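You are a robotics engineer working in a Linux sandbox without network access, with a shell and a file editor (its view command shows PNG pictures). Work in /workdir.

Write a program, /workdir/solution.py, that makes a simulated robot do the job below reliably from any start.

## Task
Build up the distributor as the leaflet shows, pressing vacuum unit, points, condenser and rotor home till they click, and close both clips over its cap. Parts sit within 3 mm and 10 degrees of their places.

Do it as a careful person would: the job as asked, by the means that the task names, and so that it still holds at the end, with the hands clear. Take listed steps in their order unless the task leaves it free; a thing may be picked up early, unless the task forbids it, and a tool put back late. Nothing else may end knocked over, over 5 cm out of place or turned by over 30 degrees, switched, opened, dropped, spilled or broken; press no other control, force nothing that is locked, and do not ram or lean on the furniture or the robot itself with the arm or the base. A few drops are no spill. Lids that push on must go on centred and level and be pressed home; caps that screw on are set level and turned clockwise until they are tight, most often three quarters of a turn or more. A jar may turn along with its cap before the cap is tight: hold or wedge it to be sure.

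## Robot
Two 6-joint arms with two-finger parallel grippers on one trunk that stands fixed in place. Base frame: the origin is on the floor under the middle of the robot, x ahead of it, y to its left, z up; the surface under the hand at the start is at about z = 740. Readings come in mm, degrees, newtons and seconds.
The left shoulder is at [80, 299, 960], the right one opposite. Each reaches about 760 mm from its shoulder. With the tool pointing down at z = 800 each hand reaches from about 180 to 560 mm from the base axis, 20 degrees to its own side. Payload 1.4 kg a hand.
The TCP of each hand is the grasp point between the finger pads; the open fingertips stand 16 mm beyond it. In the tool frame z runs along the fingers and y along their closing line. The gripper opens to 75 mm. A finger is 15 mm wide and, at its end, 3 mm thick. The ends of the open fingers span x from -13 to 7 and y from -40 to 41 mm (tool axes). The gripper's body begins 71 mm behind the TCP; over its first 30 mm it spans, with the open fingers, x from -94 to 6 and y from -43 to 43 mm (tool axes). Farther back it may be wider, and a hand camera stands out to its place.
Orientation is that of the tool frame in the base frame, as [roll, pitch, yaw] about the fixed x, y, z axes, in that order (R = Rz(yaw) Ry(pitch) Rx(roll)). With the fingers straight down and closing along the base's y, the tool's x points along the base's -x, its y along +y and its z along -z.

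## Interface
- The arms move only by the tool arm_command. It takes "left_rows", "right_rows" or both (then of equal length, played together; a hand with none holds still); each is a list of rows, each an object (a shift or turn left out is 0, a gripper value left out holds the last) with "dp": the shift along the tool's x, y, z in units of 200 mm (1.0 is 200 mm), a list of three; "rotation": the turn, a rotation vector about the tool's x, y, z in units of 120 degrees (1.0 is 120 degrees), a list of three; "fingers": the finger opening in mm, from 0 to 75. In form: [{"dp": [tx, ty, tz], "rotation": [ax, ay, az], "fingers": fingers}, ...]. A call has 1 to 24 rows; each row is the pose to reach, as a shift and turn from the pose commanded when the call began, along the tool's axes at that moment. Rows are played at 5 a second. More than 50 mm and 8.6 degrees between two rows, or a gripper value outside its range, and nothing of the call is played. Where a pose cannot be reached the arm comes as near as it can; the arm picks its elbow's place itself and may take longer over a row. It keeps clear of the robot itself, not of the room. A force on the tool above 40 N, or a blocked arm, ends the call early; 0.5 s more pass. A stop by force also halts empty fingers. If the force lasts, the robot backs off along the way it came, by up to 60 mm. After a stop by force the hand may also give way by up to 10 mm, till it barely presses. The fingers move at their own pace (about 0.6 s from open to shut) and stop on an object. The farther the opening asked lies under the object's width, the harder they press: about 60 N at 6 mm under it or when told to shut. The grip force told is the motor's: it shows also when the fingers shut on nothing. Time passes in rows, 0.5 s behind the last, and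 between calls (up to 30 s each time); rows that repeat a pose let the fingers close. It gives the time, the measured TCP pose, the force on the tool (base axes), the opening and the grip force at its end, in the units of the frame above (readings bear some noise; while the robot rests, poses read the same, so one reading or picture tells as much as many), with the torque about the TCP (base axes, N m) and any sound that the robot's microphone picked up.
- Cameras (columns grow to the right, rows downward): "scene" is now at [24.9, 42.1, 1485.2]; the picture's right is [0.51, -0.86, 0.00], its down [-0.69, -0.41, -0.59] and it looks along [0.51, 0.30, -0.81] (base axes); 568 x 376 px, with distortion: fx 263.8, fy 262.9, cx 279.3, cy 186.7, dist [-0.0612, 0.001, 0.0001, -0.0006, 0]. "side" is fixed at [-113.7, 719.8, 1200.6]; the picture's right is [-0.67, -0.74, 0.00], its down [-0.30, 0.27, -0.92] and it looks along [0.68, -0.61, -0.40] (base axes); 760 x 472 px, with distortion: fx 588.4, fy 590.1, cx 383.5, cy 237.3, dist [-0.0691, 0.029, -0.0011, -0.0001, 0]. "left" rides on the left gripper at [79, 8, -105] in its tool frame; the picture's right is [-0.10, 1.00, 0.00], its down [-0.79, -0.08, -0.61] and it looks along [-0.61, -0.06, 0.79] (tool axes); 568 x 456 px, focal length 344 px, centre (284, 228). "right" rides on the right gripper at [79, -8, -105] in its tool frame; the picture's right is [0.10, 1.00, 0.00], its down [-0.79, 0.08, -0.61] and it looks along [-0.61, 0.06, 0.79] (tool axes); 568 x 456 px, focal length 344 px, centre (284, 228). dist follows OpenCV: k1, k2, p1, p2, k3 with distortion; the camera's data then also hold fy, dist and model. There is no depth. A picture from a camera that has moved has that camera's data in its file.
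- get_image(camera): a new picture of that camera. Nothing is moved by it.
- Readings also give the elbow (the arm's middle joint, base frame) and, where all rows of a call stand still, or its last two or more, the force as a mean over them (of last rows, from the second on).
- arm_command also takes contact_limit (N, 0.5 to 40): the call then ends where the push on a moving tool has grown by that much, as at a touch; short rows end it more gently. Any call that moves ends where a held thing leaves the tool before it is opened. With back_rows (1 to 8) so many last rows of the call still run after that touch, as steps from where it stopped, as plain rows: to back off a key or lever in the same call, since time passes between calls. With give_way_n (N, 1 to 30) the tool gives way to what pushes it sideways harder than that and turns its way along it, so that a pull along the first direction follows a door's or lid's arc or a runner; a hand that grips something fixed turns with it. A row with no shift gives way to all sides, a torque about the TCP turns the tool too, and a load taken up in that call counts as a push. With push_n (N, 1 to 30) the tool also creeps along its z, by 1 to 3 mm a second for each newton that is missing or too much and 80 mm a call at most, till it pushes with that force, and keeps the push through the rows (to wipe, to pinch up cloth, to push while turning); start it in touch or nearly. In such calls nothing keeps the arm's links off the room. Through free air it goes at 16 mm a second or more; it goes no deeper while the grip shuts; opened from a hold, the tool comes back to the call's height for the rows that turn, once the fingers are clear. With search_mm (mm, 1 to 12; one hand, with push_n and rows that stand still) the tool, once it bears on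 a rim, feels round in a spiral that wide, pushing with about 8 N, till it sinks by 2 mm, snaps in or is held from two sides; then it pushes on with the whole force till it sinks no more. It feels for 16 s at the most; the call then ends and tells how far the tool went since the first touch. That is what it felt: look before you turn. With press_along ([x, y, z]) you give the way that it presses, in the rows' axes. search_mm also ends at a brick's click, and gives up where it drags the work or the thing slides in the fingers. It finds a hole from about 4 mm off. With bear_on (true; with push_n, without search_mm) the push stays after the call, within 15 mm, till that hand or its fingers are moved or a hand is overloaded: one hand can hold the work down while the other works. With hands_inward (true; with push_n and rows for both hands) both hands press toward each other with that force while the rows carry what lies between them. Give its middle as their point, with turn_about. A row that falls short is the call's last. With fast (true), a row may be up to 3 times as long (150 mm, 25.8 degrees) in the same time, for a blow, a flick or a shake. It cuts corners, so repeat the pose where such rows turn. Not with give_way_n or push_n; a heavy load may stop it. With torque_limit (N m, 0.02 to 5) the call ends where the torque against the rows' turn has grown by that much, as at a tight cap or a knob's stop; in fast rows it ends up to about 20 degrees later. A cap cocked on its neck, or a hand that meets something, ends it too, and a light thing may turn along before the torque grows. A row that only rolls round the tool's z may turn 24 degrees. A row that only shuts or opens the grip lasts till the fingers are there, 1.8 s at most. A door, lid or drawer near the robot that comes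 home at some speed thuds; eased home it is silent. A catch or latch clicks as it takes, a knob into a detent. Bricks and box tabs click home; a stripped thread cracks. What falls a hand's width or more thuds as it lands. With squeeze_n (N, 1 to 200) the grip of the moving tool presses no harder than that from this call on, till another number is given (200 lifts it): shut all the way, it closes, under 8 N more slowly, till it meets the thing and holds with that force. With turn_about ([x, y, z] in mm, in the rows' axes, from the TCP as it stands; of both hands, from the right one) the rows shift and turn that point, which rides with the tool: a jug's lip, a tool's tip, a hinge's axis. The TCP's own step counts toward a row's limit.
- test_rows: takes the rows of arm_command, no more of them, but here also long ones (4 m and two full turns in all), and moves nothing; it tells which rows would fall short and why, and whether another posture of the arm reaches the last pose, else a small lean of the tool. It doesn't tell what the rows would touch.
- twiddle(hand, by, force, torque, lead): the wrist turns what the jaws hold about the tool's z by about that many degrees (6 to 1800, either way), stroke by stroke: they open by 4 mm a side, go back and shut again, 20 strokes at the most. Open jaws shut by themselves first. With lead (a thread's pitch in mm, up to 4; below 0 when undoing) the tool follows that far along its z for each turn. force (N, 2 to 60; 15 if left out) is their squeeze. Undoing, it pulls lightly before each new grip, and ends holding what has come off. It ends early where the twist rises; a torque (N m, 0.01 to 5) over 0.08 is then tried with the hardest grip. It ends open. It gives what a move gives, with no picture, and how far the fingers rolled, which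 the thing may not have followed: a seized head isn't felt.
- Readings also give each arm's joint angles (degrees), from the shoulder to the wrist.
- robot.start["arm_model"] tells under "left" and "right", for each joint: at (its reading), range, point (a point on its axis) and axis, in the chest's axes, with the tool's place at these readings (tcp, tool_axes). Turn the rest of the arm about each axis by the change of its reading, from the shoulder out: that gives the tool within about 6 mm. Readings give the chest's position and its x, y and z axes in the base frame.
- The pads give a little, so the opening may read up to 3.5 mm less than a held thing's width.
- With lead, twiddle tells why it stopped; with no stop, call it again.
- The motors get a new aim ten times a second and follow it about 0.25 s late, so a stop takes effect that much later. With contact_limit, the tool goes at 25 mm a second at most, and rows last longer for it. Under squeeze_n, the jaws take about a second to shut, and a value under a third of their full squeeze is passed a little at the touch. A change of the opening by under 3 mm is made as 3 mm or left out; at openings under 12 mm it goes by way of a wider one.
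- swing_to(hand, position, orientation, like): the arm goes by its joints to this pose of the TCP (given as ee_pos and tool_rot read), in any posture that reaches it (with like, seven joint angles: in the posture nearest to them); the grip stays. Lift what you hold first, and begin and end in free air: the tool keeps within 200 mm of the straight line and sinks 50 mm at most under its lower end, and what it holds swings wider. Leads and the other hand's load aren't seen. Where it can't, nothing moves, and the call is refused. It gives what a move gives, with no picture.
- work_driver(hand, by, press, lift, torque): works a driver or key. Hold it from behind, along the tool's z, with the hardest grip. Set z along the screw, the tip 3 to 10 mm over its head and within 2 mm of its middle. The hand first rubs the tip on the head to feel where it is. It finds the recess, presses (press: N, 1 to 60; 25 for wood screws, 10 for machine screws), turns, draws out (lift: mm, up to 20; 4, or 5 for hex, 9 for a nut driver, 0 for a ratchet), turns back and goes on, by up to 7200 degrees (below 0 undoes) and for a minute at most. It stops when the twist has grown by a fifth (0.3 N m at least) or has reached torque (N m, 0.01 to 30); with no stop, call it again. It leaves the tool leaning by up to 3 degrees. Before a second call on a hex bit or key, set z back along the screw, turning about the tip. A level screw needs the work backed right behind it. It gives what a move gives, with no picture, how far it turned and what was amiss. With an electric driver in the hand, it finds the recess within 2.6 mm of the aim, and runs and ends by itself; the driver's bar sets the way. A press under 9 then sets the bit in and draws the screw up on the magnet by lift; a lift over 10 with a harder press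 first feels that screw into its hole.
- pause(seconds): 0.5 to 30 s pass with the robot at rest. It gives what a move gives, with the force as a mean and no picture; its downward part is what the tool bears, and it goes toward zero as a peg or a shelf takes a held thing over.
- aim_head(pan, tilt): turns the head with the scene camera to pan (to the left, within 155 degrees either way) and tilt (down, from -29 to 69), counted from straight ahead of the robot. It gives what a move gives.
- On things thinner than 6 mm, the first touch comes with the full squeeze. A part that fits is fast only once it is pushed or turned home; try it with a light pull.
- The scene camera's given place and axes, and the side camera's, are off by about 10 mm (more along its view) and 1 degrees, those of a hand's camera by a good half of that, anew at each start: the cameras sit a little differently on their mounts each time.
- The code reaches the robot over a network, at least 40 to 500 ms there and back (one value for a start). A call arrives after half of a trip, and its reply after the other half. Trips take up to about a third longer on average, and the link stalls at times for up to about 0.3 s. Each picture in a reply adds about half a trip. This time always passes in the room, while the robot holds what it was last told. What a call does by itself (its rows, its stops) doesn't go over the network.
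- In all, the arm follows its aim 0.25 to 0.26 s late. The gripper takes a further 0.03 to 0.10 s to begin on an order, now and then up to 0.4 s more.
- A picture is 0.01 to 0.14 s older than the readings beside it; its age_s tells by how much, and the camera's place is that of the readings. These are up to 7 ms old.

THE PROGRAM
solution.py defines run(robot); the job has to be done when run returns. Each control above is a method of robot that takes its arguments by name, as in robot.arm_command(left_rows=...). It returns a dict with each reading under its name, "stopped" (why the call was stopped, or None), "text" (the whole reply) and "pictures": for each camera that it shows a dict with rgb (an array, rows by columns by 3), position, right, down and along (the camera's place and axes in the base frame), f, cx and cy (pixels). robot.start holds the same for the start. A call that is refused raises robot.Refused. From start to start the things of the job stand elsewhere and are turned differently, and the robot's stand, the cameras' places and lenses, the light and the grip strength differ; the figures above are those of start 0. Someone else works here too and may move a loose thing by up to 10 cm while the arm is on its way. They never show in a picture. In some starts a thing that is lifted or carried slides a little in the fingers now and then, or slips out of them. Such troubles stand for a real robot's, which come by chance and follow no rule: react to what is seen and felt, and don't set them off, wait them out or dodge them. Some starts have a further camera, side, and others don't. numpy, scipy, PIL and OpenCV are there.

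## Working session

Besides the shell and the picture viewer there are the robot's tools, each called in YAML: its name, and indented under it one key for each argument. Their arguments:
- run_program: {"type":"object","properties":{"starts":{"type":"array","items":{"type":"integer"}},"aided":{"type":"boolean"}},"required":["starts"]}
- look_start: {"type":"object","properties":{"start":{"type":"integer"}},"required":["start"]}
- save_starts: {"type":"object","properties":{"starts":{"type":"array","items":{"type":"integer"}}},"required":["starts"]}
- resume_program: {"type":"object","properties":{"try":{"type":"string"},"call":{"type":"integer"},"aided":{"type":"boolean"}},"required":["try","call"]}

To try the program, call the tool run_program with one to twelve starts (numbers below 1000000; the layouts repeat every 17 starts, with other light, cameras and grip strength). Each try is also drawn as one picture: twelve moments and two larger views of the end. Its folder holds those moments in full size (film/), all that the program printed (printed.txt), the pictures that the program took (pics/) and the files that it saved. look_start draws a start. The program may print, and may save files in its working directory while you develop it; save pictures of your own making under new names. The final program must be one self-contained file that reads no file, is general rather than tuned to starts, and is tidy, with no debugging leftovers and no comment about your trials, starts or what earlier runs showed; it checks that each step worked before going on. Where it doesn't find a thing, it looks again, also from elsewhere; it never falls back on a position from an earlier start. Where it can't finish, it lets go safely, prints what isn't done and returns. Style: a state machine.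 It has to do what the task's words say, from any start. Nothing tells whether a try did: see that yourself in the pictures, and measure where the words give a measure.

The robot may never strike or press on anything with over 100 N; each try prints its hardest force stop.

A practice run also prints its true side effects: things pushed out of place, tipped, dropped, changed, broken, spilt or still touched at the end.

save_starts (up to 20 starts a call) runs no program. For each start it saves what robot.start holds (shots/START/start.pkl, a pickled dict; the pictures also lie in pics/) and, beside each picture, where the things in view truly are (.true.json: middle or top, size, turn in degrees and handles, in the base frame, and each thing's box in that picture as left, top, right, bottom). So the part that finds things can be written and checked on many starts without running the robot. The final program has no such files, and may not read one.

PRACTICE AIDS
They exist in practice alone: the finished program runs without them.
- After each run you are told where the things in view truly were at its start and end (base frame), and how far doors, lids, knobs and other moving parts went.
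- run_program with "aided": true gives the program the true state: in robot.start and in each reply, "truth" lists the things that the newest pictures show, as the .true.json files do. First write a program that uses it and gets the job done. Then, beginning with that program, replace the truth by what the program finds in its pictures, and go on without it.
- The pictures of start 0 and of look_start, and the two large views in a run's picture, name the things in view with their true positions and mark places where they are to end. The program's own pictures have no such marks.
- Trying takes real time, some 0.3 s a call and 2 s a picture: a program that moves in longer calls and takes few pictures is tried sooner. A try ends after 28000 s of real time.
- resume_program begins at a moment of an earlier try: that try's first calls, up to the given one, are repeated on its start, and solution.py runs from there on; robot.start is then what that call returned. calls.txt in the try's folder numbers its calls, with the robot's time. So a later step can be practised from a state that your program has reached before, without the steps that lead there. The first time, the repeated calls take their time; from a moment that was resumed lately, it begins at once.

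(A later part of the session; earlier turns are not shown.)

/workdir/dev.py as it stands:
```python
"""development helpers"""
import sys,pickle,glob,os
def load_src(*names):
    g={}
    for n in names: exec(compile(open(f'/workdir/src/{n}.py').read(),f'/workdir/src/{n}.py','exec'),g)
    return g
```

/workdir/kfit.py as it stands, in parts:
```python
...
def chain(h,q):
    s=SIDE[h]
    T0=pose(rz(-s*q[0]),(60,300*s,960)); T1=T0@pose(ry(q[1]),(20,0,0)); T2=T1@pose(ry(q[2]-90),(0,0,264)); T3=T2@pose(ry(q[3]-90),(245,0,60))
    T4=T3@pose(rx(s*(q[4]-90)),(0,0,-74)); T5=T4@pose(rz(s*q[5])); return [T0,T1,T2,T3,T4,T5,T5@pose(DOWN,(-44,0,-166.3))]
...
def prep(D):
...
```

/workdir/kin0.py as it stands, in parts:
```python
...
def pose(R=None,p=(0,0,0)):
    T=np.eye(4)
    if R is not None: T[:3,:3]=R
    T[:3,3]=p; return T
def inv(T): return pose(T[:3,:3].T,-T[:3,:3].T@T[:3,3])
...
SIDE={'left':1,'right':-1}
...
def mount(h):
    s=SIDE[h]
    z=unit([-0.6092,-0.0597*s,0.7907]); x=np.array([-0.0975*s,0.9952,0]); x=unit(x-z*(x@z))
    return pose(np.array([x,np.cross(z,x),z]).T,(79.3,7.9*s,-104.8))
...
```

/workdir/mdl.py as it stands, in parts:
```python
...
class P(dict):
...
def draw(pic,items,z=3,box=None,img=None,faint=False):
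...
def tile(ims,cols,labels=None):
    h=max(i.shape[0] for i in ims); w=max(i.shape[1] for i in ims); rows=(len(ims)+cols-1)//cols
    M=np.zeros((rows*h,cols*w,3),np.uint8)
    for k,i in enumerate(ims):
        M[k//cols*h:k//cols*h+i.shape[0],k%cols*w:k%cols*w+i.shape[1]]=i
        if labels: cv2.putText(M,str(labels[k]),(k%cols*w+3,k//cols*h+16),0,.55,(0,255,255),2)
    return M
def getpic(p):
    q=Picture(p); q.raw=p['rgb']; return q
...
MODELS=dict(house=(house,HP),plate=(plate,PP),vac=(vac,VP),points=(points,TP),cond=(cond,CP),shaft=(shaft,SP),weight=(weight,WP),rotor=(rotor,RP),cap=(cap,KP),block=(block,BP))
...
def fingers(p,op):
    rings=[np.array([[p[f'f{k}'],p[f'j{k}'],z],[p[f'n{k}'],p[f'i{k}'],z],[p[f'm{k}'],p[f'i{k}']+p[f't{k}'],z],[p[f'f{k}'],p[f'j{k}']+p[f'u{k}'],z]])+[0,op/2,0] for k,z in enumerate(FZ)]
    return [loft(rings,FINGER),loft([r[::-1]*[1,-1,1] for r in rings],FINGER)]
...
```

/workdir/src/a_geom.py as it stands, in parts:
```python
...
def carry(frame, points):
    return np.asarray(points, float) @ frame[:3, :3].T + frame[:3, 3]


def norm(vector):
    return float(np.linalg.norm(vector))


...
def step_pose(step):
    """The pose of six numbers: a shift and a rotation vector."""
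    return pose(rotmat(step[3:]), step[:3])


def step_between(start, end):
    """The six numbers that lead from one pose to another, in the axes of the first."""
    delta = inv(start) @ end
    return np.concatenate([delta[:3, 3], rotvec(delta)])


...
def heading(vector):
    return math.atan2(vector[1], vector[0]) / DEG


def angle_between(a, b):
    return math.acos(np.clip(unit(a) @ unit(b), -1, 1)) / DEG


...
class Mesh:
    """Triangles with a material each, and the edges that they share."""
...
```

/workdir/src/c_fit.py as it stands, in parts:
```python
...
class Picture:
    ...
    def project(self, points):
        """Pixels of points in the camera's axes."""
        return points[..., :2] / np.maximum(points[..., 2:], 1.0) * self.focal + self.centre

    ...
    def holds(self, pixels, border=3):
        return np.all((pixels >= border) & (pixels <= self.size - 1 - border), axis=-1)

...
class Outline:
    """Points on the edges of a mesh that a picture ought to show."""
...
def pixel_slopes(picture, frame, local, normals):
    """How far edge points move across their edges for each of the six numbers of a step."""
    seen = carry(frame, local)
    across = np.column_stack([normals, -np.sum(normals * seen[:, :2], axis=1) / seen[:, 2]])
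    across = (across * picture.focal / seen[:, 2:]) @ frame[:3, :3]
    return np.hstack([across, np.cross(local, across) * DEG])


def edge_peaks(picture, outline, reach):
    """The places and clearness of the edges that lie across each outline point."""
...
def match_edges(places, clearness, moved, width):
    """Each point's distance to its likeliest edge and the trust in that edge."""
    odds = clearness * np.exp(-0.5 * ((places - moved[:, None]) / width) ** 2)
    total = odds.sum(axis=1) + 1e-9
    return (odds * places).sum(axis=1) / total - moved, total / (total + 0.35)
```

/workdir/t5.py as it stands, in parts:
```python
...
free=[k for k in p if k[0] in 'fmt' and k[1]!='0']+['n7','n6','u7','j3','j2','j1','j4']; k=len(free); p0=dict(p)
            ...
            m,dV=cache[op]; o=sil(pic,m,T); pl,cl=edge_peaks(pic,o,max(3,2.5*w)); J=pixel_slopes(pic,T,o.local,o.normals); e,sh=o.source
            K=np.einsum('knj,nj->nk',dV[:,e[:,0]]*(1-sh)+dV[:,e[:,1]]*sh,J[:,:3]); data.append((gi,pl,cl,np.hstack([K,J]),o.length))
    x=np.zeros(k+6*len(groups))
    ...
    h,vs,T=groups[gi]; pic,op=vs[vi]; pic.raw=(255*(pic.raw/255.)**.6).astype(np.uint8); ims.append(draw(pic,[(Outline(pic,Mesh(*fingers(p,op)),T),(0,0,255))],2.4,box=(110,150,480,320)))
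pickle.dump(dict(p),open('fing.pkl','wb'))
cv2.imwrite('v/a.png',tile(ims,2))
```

```bash
cd /workdir && cat > ba.py <<'EOF'
"""global edge-based bundle adjustment (development only)"""
from mdl import *
from kfit import chain,torques,prep
from kin0 import SIDE,mount
def skew(v): return np.array([[0,-v[2],v[1]],[v[2],0,-v[0]],[-v[1],v[0],0]])
def adj(T):
    R=T[:3,:3]; A=np.zeros((6,6)); A[:3,:3]=R; A[3:,3:]=R; A[:3,3:]=skew(T[:3,3])@R*DEG; return A
NA=25
def campose(p,x):
    q=p['q']+x[:6]+x[12:18]*p['tau']+x[18:24]*p['dir']
    return chain(p['cam'],q)[-1]@mount(p['cam'])@step_pose(x[6:12])
class BA:
    def __init__(s,pics,objs,prm,free,arm,fing,sigv=(.3,.3,.3,.08,.08,.08),sigA=None):
        s.pics,s.objs,s.prm,s.free,s.arm,s.fing=pics,objs,prm,free,arm,fing
        s.p0={n:dict(p) for n,p in prm.items()}; s.v=np.zeros((len(pics),6)); s.sigv=np.array(sigv)
        s.sigA=np.array([3]*6+[5,5,5,.6,.6,.6]+[.3,.3,.3,.6,1,1]+[.3]*6+[3.]) if sigA is None else sigA
        s.P=[getpic(p) for p in pics]
    def cam(s,i): return campose(s.pics[i],s.arm[s.pics[i]['cam']])@step_pose(s.v[i])
    def meshes(s,deriv=True):
        out={}
        for n,p in s.prm.items():
            b=MODELS[n][0]; m=Mesh(*b(p)); out[n]=m,np.array([(np.vstack([z[0] for z in b(P(p,**{f:p[f]+.01}))])-m.points)/.01 for f in s.free[n]]).reshape(-1,len(m.points),3)
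        return out
    def outline(s,i,k,M,spacing=3):
        p=s.pics[i]; pic=s.P[i]; pic.focal=p['f']+s.arm[p['cam']][24]; Ci=inv(s.cam(i)); n,O=s.objs[k]; T=Ci@O
        c=carry(T,M[n][0].middle)
        if c[2]<60 or norm(c)>330 or not pic.holds(pic.project(c),-20): return None,T
        oth=[(M[n2][0],Ci@O2) for k2,(n2,O2) in s.objs.items() if k2!=k and angle_between(c,carry(Ci@O2,M[n2][0].middle))<35]+[s.fing[p['cam']]]
        return Outline(pic,M[n][0],T,oth,spacing),T
    def step(s,w,sigp=1.0,its=6):
        M=s.meshes(); ix={}; n=0
        for key,size in [(h,NA) for h in SIDE]+[(('o',k),6) for k in s.objs]+[(('d',m),len(s.free[m])) for m in s.prm]+[(i,6) for i in range(len(s.pics))]:
            ix[key]=np.arange(n,n+size); n+=size
        data=[]
        for i,p in enumerate(s.pics):
            h=p['cam']; C0=campose(p,s.arm[h]); Ja=np.array([step_between(C0,campose(p,s.arm[h]+.01*d))/.01 for d in np.eye(NA)]).T
            for k,(nm,O) in s.objs.items():
                o,T=s.outline(i,k,M)
                if o is None or len(o.pixels)<20: continue
                pic=s.P[i]; pl,cl=edge_peaks(pic,o,max(2.5,2.5*w)); J=pixel_slopes(pic,T,o.local,o.normals); e,sh=o.source; dV=M[nm][1]
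                K=np.einsum('knj,nj->nk',dV[:,e[:,0]]*(1-sh)+dV[:,e[:,1]]*sh,J[:,:3]); Jc=-J@adj(inv(T)); JA=Jc@Ja
                JA[:,24]=np.sum((o.pixels-pic.centre)*o.normals,1)/pic.focal
                data.append((np.r_[ix[h],ix['o',k],ix['d',nm],ix[i]],np.hstack([JA,J,K,Jc]),pl,cl,o.length,i,k))
        L=np.zeros((n,n)); g=np.zeros(n)
        for h in SIDE: L[ix[h],ix[h]]=1/s.sigA**2; g[ix[h]]=-s.arm[h]/s.sigA**2
        for m in s.prm: j=ix['d',m]; L[j,j]=1/sigp**2; g[j]=-np.array([s.prm[m][f]-s.p0[m][f] for f in s.free[m]])/sigp**2
        for i in range(len(s.pics)): L[ix[i],ix[i]]=1/s.sigv**2; g[ix[i]]=-s.v[i]/s.sigv**2
        for k,(nm,O) in s.objs.items():
            j=ix['o',k]; L[j,j]+=1e-3
            if nm in('shaft','vac'): continue
            ax=np.abs(O[2,:3]).argmax(); pts=M[nm][0].points; pt=M[nm][0].middle.copy(); pt[ax]=pts[:,ax].min() if O[2,ax]>0 else pts[:,ax].max()
            f=lambda T:np.r_[(carry(T,pt)[2]-740)/.05,T[:2,ax]/DEG/.05]; e=f(O); Jo=np.array([(f(O@step_pose(.01*d))-e)/.01 for d in np.eye(6)]).T
            L[np.ix_(j,j)]+=Jo.T@Jo; g[j]-=Jo.T@e
        x=np.zeros(n)
        for it in range(its):
            A=L.copy(); b=g-L@x; sc={}; rr=[]
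            for j,JJ,pl,cl,ln,i,k in data:
                r,tr=match_edges(pl,cl,JJ@x[j],w); W=tr*ln/(10*w*w); A[np.ix_(j,j)]+=JJ.T@(JJ*W[:,None]); b[j]+=JJ.T@(W*r); sc[i,k]=(tr*ln).sum()/ln.sum(); rr.append([(W*r*r).sum(),W.sum()])
            x+=np.linalg.solve(A,b)
        for h in SIDE: s.arm[h]=s.arm[h]+x[ix[h]]
        for k,(nm,O) in s.objs.items(): s.objs[k]=(nm,O@step_pose(x[ix['o',k]]))
        for m in s.prm:
            for f,d in zip(s.free[m],x[ix['d',m]]): s.prm[m][f]+=d
        for i in range(len(s.pics)): s.v[i]+=x[ix[i]]
        s.sc,s.A,s.ix=sc,A,ix; rr=np.sum(rr,0)
        print(f'w {w} score {np.mean(list(sc.values())):.3f} rms {np.sqrt(rr[0]/rr[1]):.3f} view rms',np.sqrt((s.v**2).mean(0)),flush=True)
    def report(s):
        sd=np.sqrt(np.diag(np.linalg.inv(s.A)))
        for h in SIDE:
            a=s.arm[h]; d=sd[s.ix[h]]
            for nm,sl in(('off',slice(0,6)),('mount',slice(6,12)),('compl',slice(12,18)),('back',slice(18,25))): print(h,nm,a[sl],'+-',d[sl])
        for k,(nm,O) in s.objs.items():
            print(k,carry(O,Mesh(*MODELS[nm][0](s.prm[nm])).middle),round(heading(O[:3,0]),1),O[2,:3],'%.2f'%np.mean([v for (i,kk),v in s.sc.items() if kk==k]))
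        for m in s.prm: print(m,', '.join(f'{f}={s.prm[m][f]:.2f}'+('?' if e>.25 else '') for f,e in zip(s.free[m],sd[s.ix['d',m]])))
EOF
cat > t6.py <<'EOF'
from ba import *
from scipy.optimize import least_squares
D=pickle.load(open('runs/006_start12/data.pkl','rb')); pics=prep(D); x,TS=pickle.load(open('runs/006_start12/kin.pkl','rb'))
hp,HV=pickle.load(open('house2.pkl','rb')); O=pickle.load(open('parts1.pkl','rb'))
hp=P({k:v*(1.02 if k!='ta' else 1) for k,v in hp.items()}); HV={i:pose(T[:3,:3],T[:3,3]*1.02) for i,T in HV.items() if i!=32}
O['house']=('house',hp,HV)
prm={n:P(p) for k,(n,p,V) in O.items()}
keys=list(O); obj0={k:TS[list(O[k][2])[2]-1]@list(O[k][2].values())[2] for k in keys}; mid={k:Mesh(*MODELS[O[k][0]][0](prm[O[k][0]])) for k in keys}
sig=np.tile([3]*6+[5,5,5,.6,.6,.6]+[.3,.3,.3,.6,1,1]+[.3]*6+[5],2)
def f(z):
    r=[z[:50]/sig]
    for a,k in enumerate(keys):
        Ob=obj0[k]@step_pose(z[50+6*a:56+6*a]); m=mid[k]; pts=np.array([[x_,y_,z_] for x_,y_,z_ in itertools.product(*zip(m.low,m.high))])
        for i,T in O[k][2].items():
            p=pics[i-1]; C=campose(p,z[:25] if p['cam']=='left' else z[25:50]); A=carry(inv(C)@Ob,pts); B=carry(T,pts)
            r.append(((A[:,:2]/A[:,2:]-B[:,:2]/B[:,2:])*344/2).ravel())
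        r.append([(carry(Ob,m.points)[:,2].min()-740)*3])
    return np.concatenate(r)
z=least_squares(f,np.r_[x,np.zeros(60)],loss='soft_l1',f_scale=.5,max_nfev=12).x; print(np.percentile(np.abs(f(z))*2,[50,75,90]))
objs={k:(O[k][0],obj0[k]@step_pose(z[50+6*a:56+6*a])) for a,k in enumerate(keys)}
arm=dict(left=z[:25],right=z[25:50]); arm['left'][24]=arm['right'][24]=0
pickle.dump((objs,{k:dict(v) for k,v in prm.items()},arm),open('ba0.pkl','wb')); print(arm)
EOF
time python3 t6.py; python3 t5.py | tail -12
```

```text
[0.56 1.04 1.66]
{'left': array([ 1.22, -1.13,  1.56, -4.79, -1.69, -1.36,  3.43,  3.6 ,  2.31, -0.68, -0.33, -0.26,  0.  ,  0.08, -0.15,  0.26, -0.18,  0.02, -0.03, -0.  , -0.37, -0.35, -0.08,
       -0.09,  0.  ]), 'right': array([-1.93, -0.1 ,  0.04,  0.46, -0.12, -1.33, -5.42, -5.12,  1.23,  0.35, -0.28, -0.13, -0.  ,  0.04, -0.02,  0.28,  0.36,  0.01, -0.01,  0.01,  0.03,  0.02,  0.04,
       -0.06,  0.  ])}
 0.64 0.68 0.65 0.69 0.64 0.59 0.66 0.66 0.66 0.65 0.64] 0.23127535990054382
f [-92.   -64.56 -48.83 -35.8  -24.93 -15.32  -8.24  -2.77]
n [6.   6.   6.   6.   6.   6.   4.97 7.37]
m [6.   7.81 7.68 8.03 7.21 7.93 7.66 8.28]
t [24.   22.36 16.71 10.48  7.17  5.03  3.77  2.18]
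u [8.  8.  7.  6.  5.  4.  3.  1.5]
i [2.  1.5 1.  0.5 0.  0.  0.  0. ]
j [2.   2.97 2.3  1.46 0.73 0.   0.   0.  ]
[[ 2.8  -0.85  3.77 -0.81 -0.2  -0.44]
 [-5.64 -8.74  2.53  0.24 -0.12 -0.12]] left [[ 3.05 -0.7   3.6  -0.76 -0.29 -0.39]
 [-5.7  -8.58  2.28  0.32 -0.14 -0.19]]
[-0.63 -2.47 -0.74  0.06  0.04  0.  ] [4.39 2.6  5.87 0.27 0.35 0.34] [12.46  8.74 11.83  0.81  0.8   0.75]
real	0m14.735s
user	0m15.254s
sys	0m0.403s
```

```bash
cd /workdir && cat > t7.py <<'EOF'
from ba import *
D=pickle.load(open('runs/006_start12/data.pkl','rb')); pics=prep(D)
objs,prm,arm=pickle.load(open('ba0.pkl','rb')); prm={k:P(v) for k,v in prm.items()}
fm=Mesh(*fingers(P(pickle.load(open('fing.pkl','rb'))),75))
fing={'left':(fm,inv(mount('left')@step_pose([2.9,-.8,3.7,-.8,-.25,-.4]))),'right':(fm,inv(mount('right')@step_pose([-5.67,-8.66,2.4,.28,-.13,-.15])))}
fixed=dict(house=['r0','sh'],weight=['hy'])
free={n:[k for k in p if k not in fixed.get(n,[])] for n,p in prm.items()}
b=BA(pics,objs,prm,{n:[] for n in prm},arm,fing,sigv=(.6,.6,.6,.2,.2,.2))
for w in(1.5,1.2,1): b.step(w)
b.free=free; b.sigv=np.array((.3,.3,.3,.08,.08,.08))
for w in(1,.8,.7,.6,.6,.6): b.step(w)
b.report()
pickle.dump((b.objs,{k:dict(v) for k,v in b.prm.items()},b.arm,b.v),open('ba1.pkl','wb'))
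print(np.abs(b.v).max(1))
EOF
time python3 t7.py
```

```text
w 1.5 score 0.621 rms 0.662 view rms [0.32 0.32 0.41 0.11 0.1  0.09]
w 1.2 score 0.612 rms 0.584 view rms [0.36 0.37 0.49 0.12 0.12 0.1 ]
w 1 score 0.592 rms 0.536 view rms [0.4  0.39 0.54 0.13 0.13 0.11]
w 1 score 0.599 rms 0.480 view rms [0.27 0.3  0.33 0.07 0.07 0.05]
w 0.8 score 0.581 rms 0.434 view rms [0.29 0.31 0.35 0.08 0.07 0.06]
w 0.7 score 0.567 rms 0.412 view rms [0.3  0.32 0.37 0.08 0.08 0.06]
w 0.6 score 0.548 rms 0.386 view rms [0.32 0.34 0.39 0.08 0.08 0.07]
w 0.6 score 0.544 rms 0.386 view rms [0.32 0.34 0.4  0.08 0.08 0.07]
w 0.6 score 0.545 rms 0.386 view rms [0.32 0.34 0.4  0.08 0.08 0.07]
left off [ 1.33 -1.17  0.24 -4.27 -1.38 -1.26] +- [0.02 0.11 0.13 0.12 0.02 0.57]
left mount [ 3.61  2.22  2.93 -0.9  -0.37 -0.36] +- [1.2  0.19 0.23 0.02 0.35 0.45]
left compl [0.   0.08 0.02 0.28 0.16 0.06] +- [0.3  0.01 0.02 0.05 0.16 1.  ]
left back [-0.05  0.02 -0.06  0.06 -0.08 -0.04 -0.97] +- [0.01 0.02 0.07 0.1  0.02 0.02 0.22]
right off [-1.92 -0.29 -0.2   0.54 -0.03 -1.5 ] +- [0.03 0.09 0.09 0.06 0.02 0.57]
right mount [-5.44 -6.99  2.54  0.25 -0.24 -0.04] +- [1.27 0.15 0.18 0.02 0.35 0.45]
right compl [0.   0.04 0.01 0.47 0.82 0.05] +- [0.3  0.01 0.02 0.04 0.12 1.  ]
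right back [-0.04 -0.01  0.   -0.01 -0.02 -0.02  0.23] +- [0.01 0.01 0.04 0.04 0.02 0.01 0.18]
plate [285.27 263.52 749.18] 15.8 [0. 0. 1.] 0.61
vac [315.38 141.29 762.57] -29.5 [-0.    0.09  1.  ] 0.48
cond [568.3  227.06 747.67] 74.4 [-0. -0.  1.] 0.51
shaft [285.92  -5.48 762.53] -170.2 [-0.9  -0.01  0.43] 0.48
w1 [ 286.16 -249.69  744.25] 89.6 [-0.  0.  1.] 0.67
w2 [ 307.58 -163.43  744.24] 89.3 [-0.  0.  1.] 0.67
cap [ 471.68 -306.19  789.75] -103.7 [ 0. -0.  1.] 0.42
points [551.91 -50.98 746.56] -78.6 [-0. -1.  0.] 0.54
rotor [504.68 -64.6  749.01] 122.8 [ 0. -0.  1.] 0.50
house [420.02 -37.37 781.82] -1.9 [-0.  0.  1.] 0.54
plate rb=7.46, R=40.80, t=3.74, fx=32.80, ro=11.37, h=18.15, c1=0.02, c2=-0.05, ax=-0.55, ay=25.48, aa=14.75, ab=7.74, w=1.07, pz=8.39, pc=1.09, bx=-0.54, by=-25.49, ba=12.71, bb=8.65, sr=2.97?, sz=4.29?, s1x=-32.16?, s1y=-0.07?, s2x=25.11?, s2y=-0.02?
vac n2=2.47, n1=3.69, n0=3.01, nl=3.96, L=61.88, x7=49.61, r6=16.55, x6=47.96, rc=21.46, x5=43.84, x4=38.38, rr=23.02, x3=35.26, x2=29.28, r1=18.47, x1b=26.41, rn=9.92, x1=24.87, x0=12.74, rp=5.90, cp=-0.03
cond a=11.86, b=8.22, t=-2.44?, re=4.74, le=12.11, l=11.04, r=7.88, c=0.79, lb=3.85, z=4.98?, sl=3.88, sb=8.23, sz=3.86?
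shaft rs=5.87, tc=0.14, tz=6.28, tw=2.05, c0=58.99, rc=9.75, d0=69.06, R=34.76, d1=71.93, rh=12.60, h1=76.88, rn=5.81, n1=84.33, rt=4.60, ct=1.58, L=94.23, fw=5.10?, pr=2.19, pz=83.29, pc=1.46, px=0.30, py=22.06, qr=1.65, qz=77.04, qx=31.30, qy=-10.72
weight r0=14.15, r1=29.78, h=8.18, arc=94.86?, rh=2.68, hx=21.97
cap r0=50.44, z1=5.96, r2=47.37, z2=10.57?, r3=44.02, z3=64.29, r4=38.82?, z4=67.18?, r5=22.00?, z5=69.99?, r6=8.00?, z6=72.00?, cr=8.60, cz=99.56, tr=6.04, tz=81.49, tp=32.93, tc=-0.00, rb=3.13, ri=3.16, lw=7.81, ly=52.89, lz0=12.80, lz1=20.72
points a=13.99, b=6.51, t=3.33, r0=13.91, r1=3.29, rb=6.17, rz=17.10, w0=11.09, w1=13.98, wb=6.63, wz=17.20, pr=2.58?, ph=1.05?
rotor r=12.06, h=16.55, a=27.64, b=6.81, z0=9.88, s0=-3.16, s1=30.98, sb=3.37, sz=18.13
house bx=47.80, by=61.94, bz=6.72, px=20.89, py=23.41, pz=32.76, sr=4.82, sx=35.59, sy=50.27, z0=67.69, ro=46.16, zr=83.79, ri=41.61, ch1=1.41, zf=73.98, rb=6.18, ch2=1.66, fx=33.86, fz=81.33, l0=45.75, l1=49.68, lw=10.83, lz0=69.85, lz1=82.38, vo=10.81, vx=43.54, vi=6.01, ch3=0.06, vz=53.98, e0=7.04, e1=8.99, ey=59.91, ez0=60.40, ez1=69.14, cw=5.92, ct=0.72, cl=34.63, ch=6.36, cht=-0.01, tl=13.09, ta=40.41?, tz=35.98
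[0.6  0.13 0.32 0.47 0.32 0.51 0.49 0.68 0.24 1.11 0.68 0.11 0.27 0.24 0.19 0.69 0.54 0.39 0.53 0.11 0.25 0.31 0.54 0.86 0.7  0.19 0.15 0.18 0.95 0.76 0.71 0.67 0.31
 1.13 0.7  1.2  0.33 0.27 0.97 0.45 0.51 0.36 0.6  0.68 0.41 0.78 0.91 0.65 0.23 0.28 0.23 0.7  0.66 0.44 0.1  0.4  0.56 0.26 0.33 0.27 0.49 0.35 0.61 0.44 0.14 0.26
 0.49 0.5  0.21 0.13 0.5  0.79 0.39 0.44 0.19 0.47 0.28 0.5  0.22 0.38 0.11 0.44 0.24 0.34 0.33 0.43 0.34 0.45 0.26 0.28 0.16 0.41 0.49 0.31 0.27 0.33 0.22 0.64 0.34
 0.22 0.83]
real	0m30.270s
user	0m51.965s
sys	0m1.706s
```

```bash
cd /workdir && python3 -c "
import json
d=json.load(open('shots/12/pics/000_side.true.json'))
for t in d['things']: print({k:v for k,v in t.items() if k!='box'})
"; cat > t8.py <<'EOF'
from ba import *
D=pickle.load(open('runs/006_start12/data.pkl','rb')); pics=prep(D)
objs,prm,arm,v=pickle.load(open(sys.argv[1],'rb')); prm={k:P(v) for k,v in prm.items()}
fm=Mesh(*fingers(P(pickle.load(open('fing.pkl','rb'))),75))
fing={'left':(fm,inv(mount('left')@step_pose([2.9,-.8,3.7,-.8,-.25,-.4]))),'right':(fm,inv(mount('right')@step_pose([-5.67,-8.66,2.4,.28,-.13,-.15])))}
b=BA(pics,objs,prm,{n:[] for n in prm},arm,fing); b.v=v; M=b.meshes(); ims=[]
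z=float(sys.argv[2])
for k in sys.argv[3:]:
    ids=[i for i,p in enumerate(pics) if p['tag']==k]
    for i in ids[::max(1,len(ids)//4)][:4]:
        o,T=b.outline(i,k,M,3); pic=b.P[i]; pic.raw=(255*(pic.raw/255.)**.75).astype(np.uint8); lo=np.maximum(o.pixels.min(0)-5,0); box=(*lo,*(o.pixels.max(0)+5))
        ims+=[draw(pic,[],z,box),draw(pic,[(o,(0,0,255))],z,box)]
cv2.imwrite('v/a.png',tile(ims,4))
EOF
python3 t8.py ba1.pkl 5 cond points
```

```text
{'name': 'breaker plate', 'centre': [269.0, 271.0, 749.0], 'size': [82.0, 74.0, 18.0], 'yaw': -72.0, 'tilt': 0, 'foot_top_z': [740.0, 758.0]}
{'name': 'distributor shaft', 'centre': [279.0, 2.0, 762.0], 'size': [70.0, 70.0, 94.0], 'yaw': 102.0, 'tilt': 65, 'foot_top_z': [710.0, 815.0]}
{'name': 'advance weight', 'centre': [287.0, -241.0, 744.0], 'size': [32.0, 37.0, 9.0], 'yaw': 92.0, 'tilt': 0, 'foot_top_z': [740.0, 749.0]}
{'name': 'advance weight', 'centre': [305.0, -155.0, 744.0], 'size': [32.0, 37.0, 9.0], 'yaw': 91.0, 'tilt': 0, 'foot_top_z': [740.0, 749.0]}
{'name': 'distributor cap', 'centre': [474.0, -292.0, 790.0], 'size': [106.0, 99.0, 100.0], 'yaw': 168.0, 'tilt': 0, 'foot_top_z': [740.0, 840.0]}
{'name': 'vacuum unit', 'centre': [304.0, 149.0, 763.0], 'size': [45.0, 45.0, 63.0], 'yaw': -118.0, 'tilt': 90, 'foot_top_z': [740.0, 785.0]}
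{'name': 'breaker points', 'centre': [545.0, -34.0, 747.0], 'size': [14.0, 28.0, 17.0], 'yaw': -167.0, 'tilt': 90, 'foot_top_z': [740.0, 754.0]}
{'name': 'condenser', 'centre': [554.0, 244.0, 748.0], 'size': [16.0, 24.0, 17.0], 'yaw': 167.0, 'tilt': 0, 'foot_top_z': [740.0, 757.0]}
{'name': 'rotor', 'centre': [499.0, -50.0, 749.0], 'size': [42.0, 24.0, 18.0], 'yaw': 125.0, 'tilt': 0, 'foot_top_z': [740.0, 758.0]}
{'name': 'right spring clip', 'centre': [413.0, -106.0, 812.0], 'moves': 'turns', 'axis': [1.0, 0.0, 0.0], 'pivot': [413.0, -81.0, 806.0], 'now': 75.0, 'shut_open': [0.0, 75.0]}
{'name': 'left spring clip', 'centre': [413.0, 56.0, 812.0], 'moves': 'turns', 'axis': [-1.0, 0.0, 0.0], 'pivot': [413.0, 31.0, 806.0], 'now': 75.0, 'shut_open': [0.0, 75.0]}
{'name': 'distributor leaflet', 'centre': [672.0, -15.0, 873.0], 'size': [420.0, 193.0, 265.0], 'yaw': -90.0, 'tilt': 0, 'foot_top_z': [740.0, 1005.0]}
```

View /workdir/v/a.png

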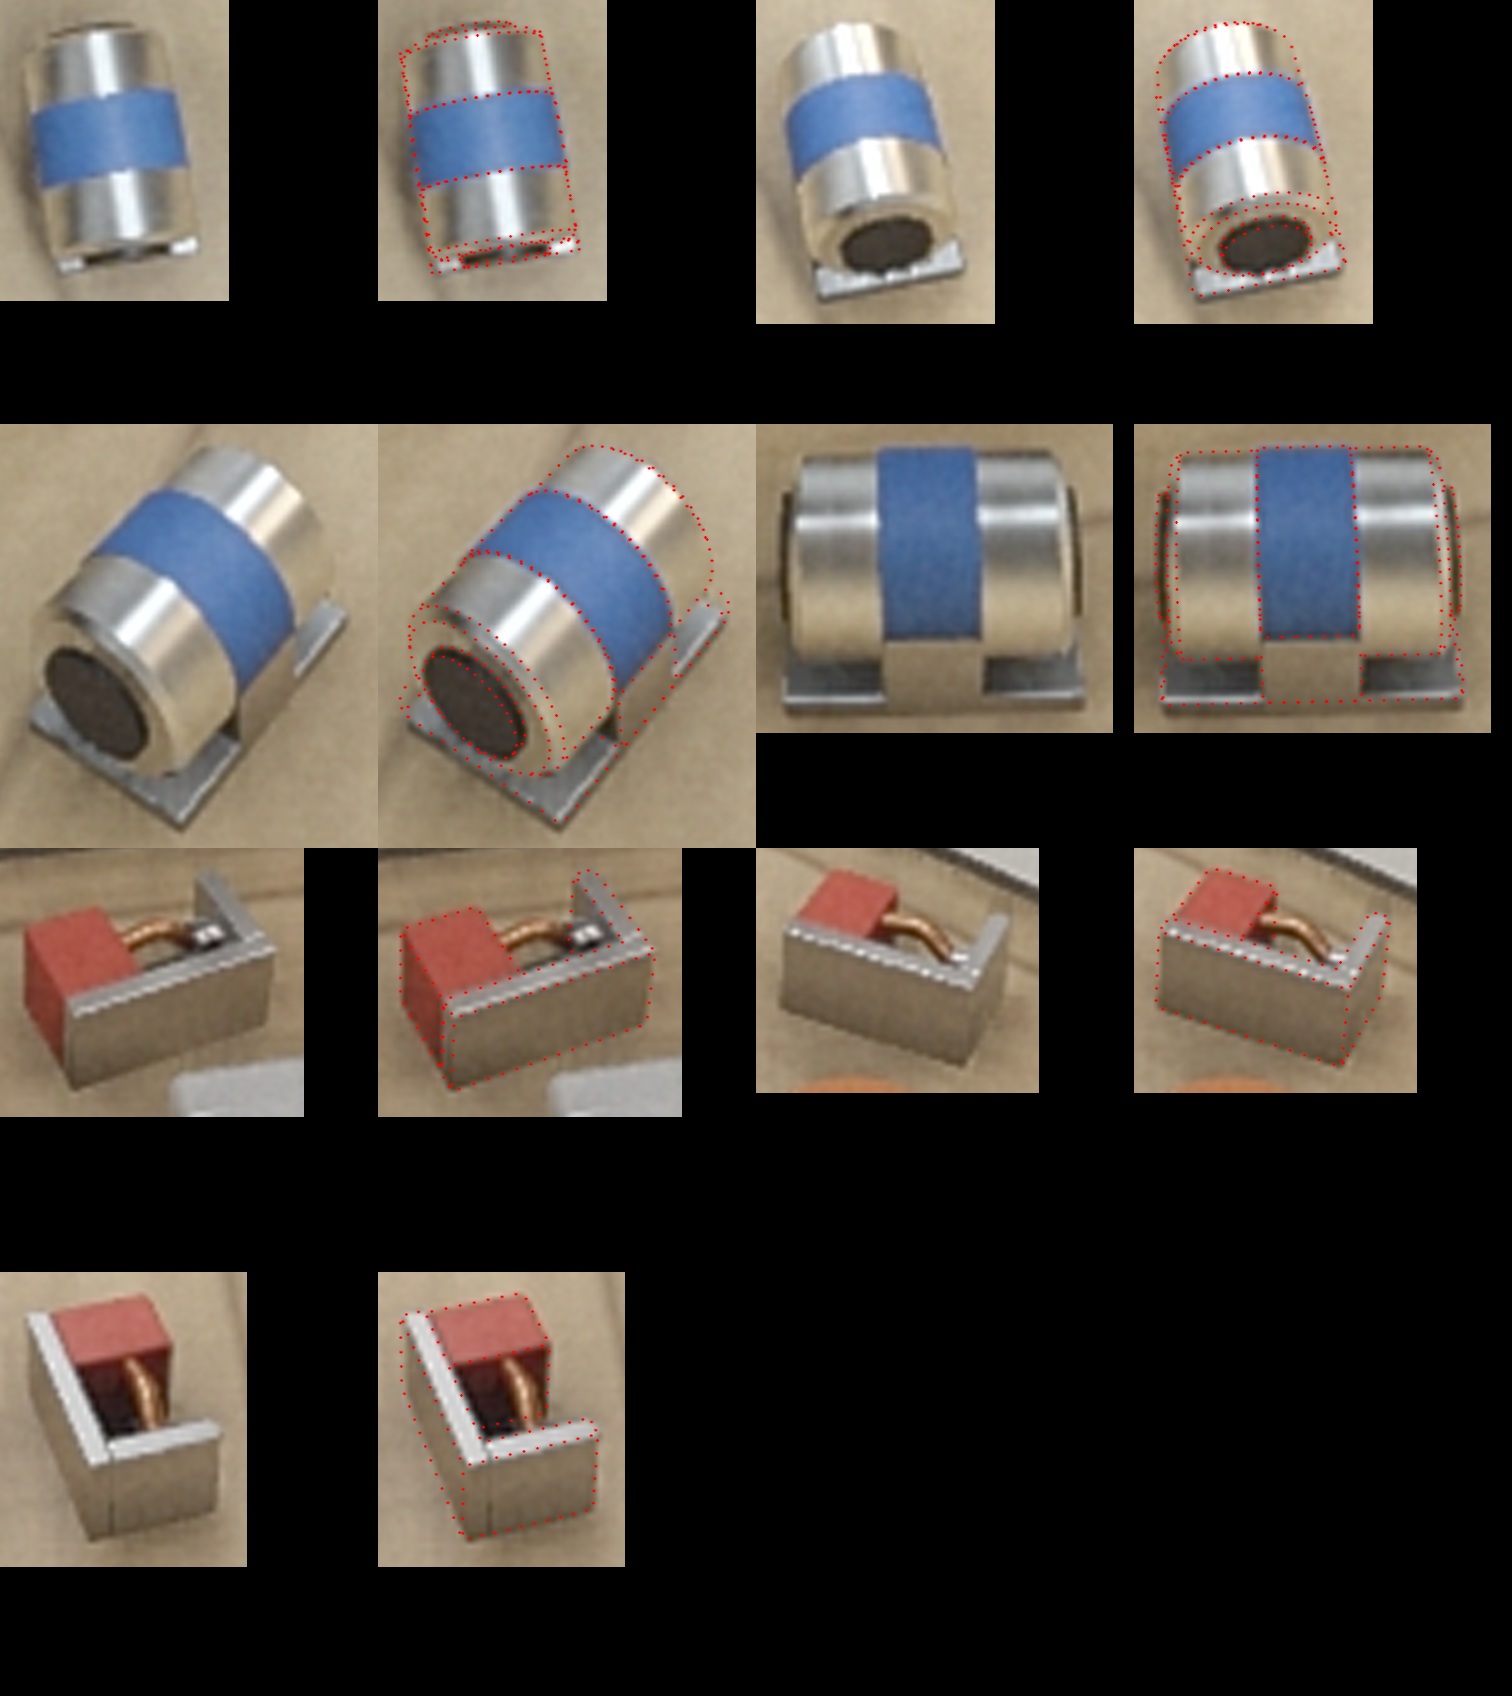

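```bash
cd /workdir && python3 t8.py ba1.pkl 2.4 plate shaft && cp v/a.png v/b.png && python3 t8.py ba1.pkl 2.2 house
```

```text
(no output)
```

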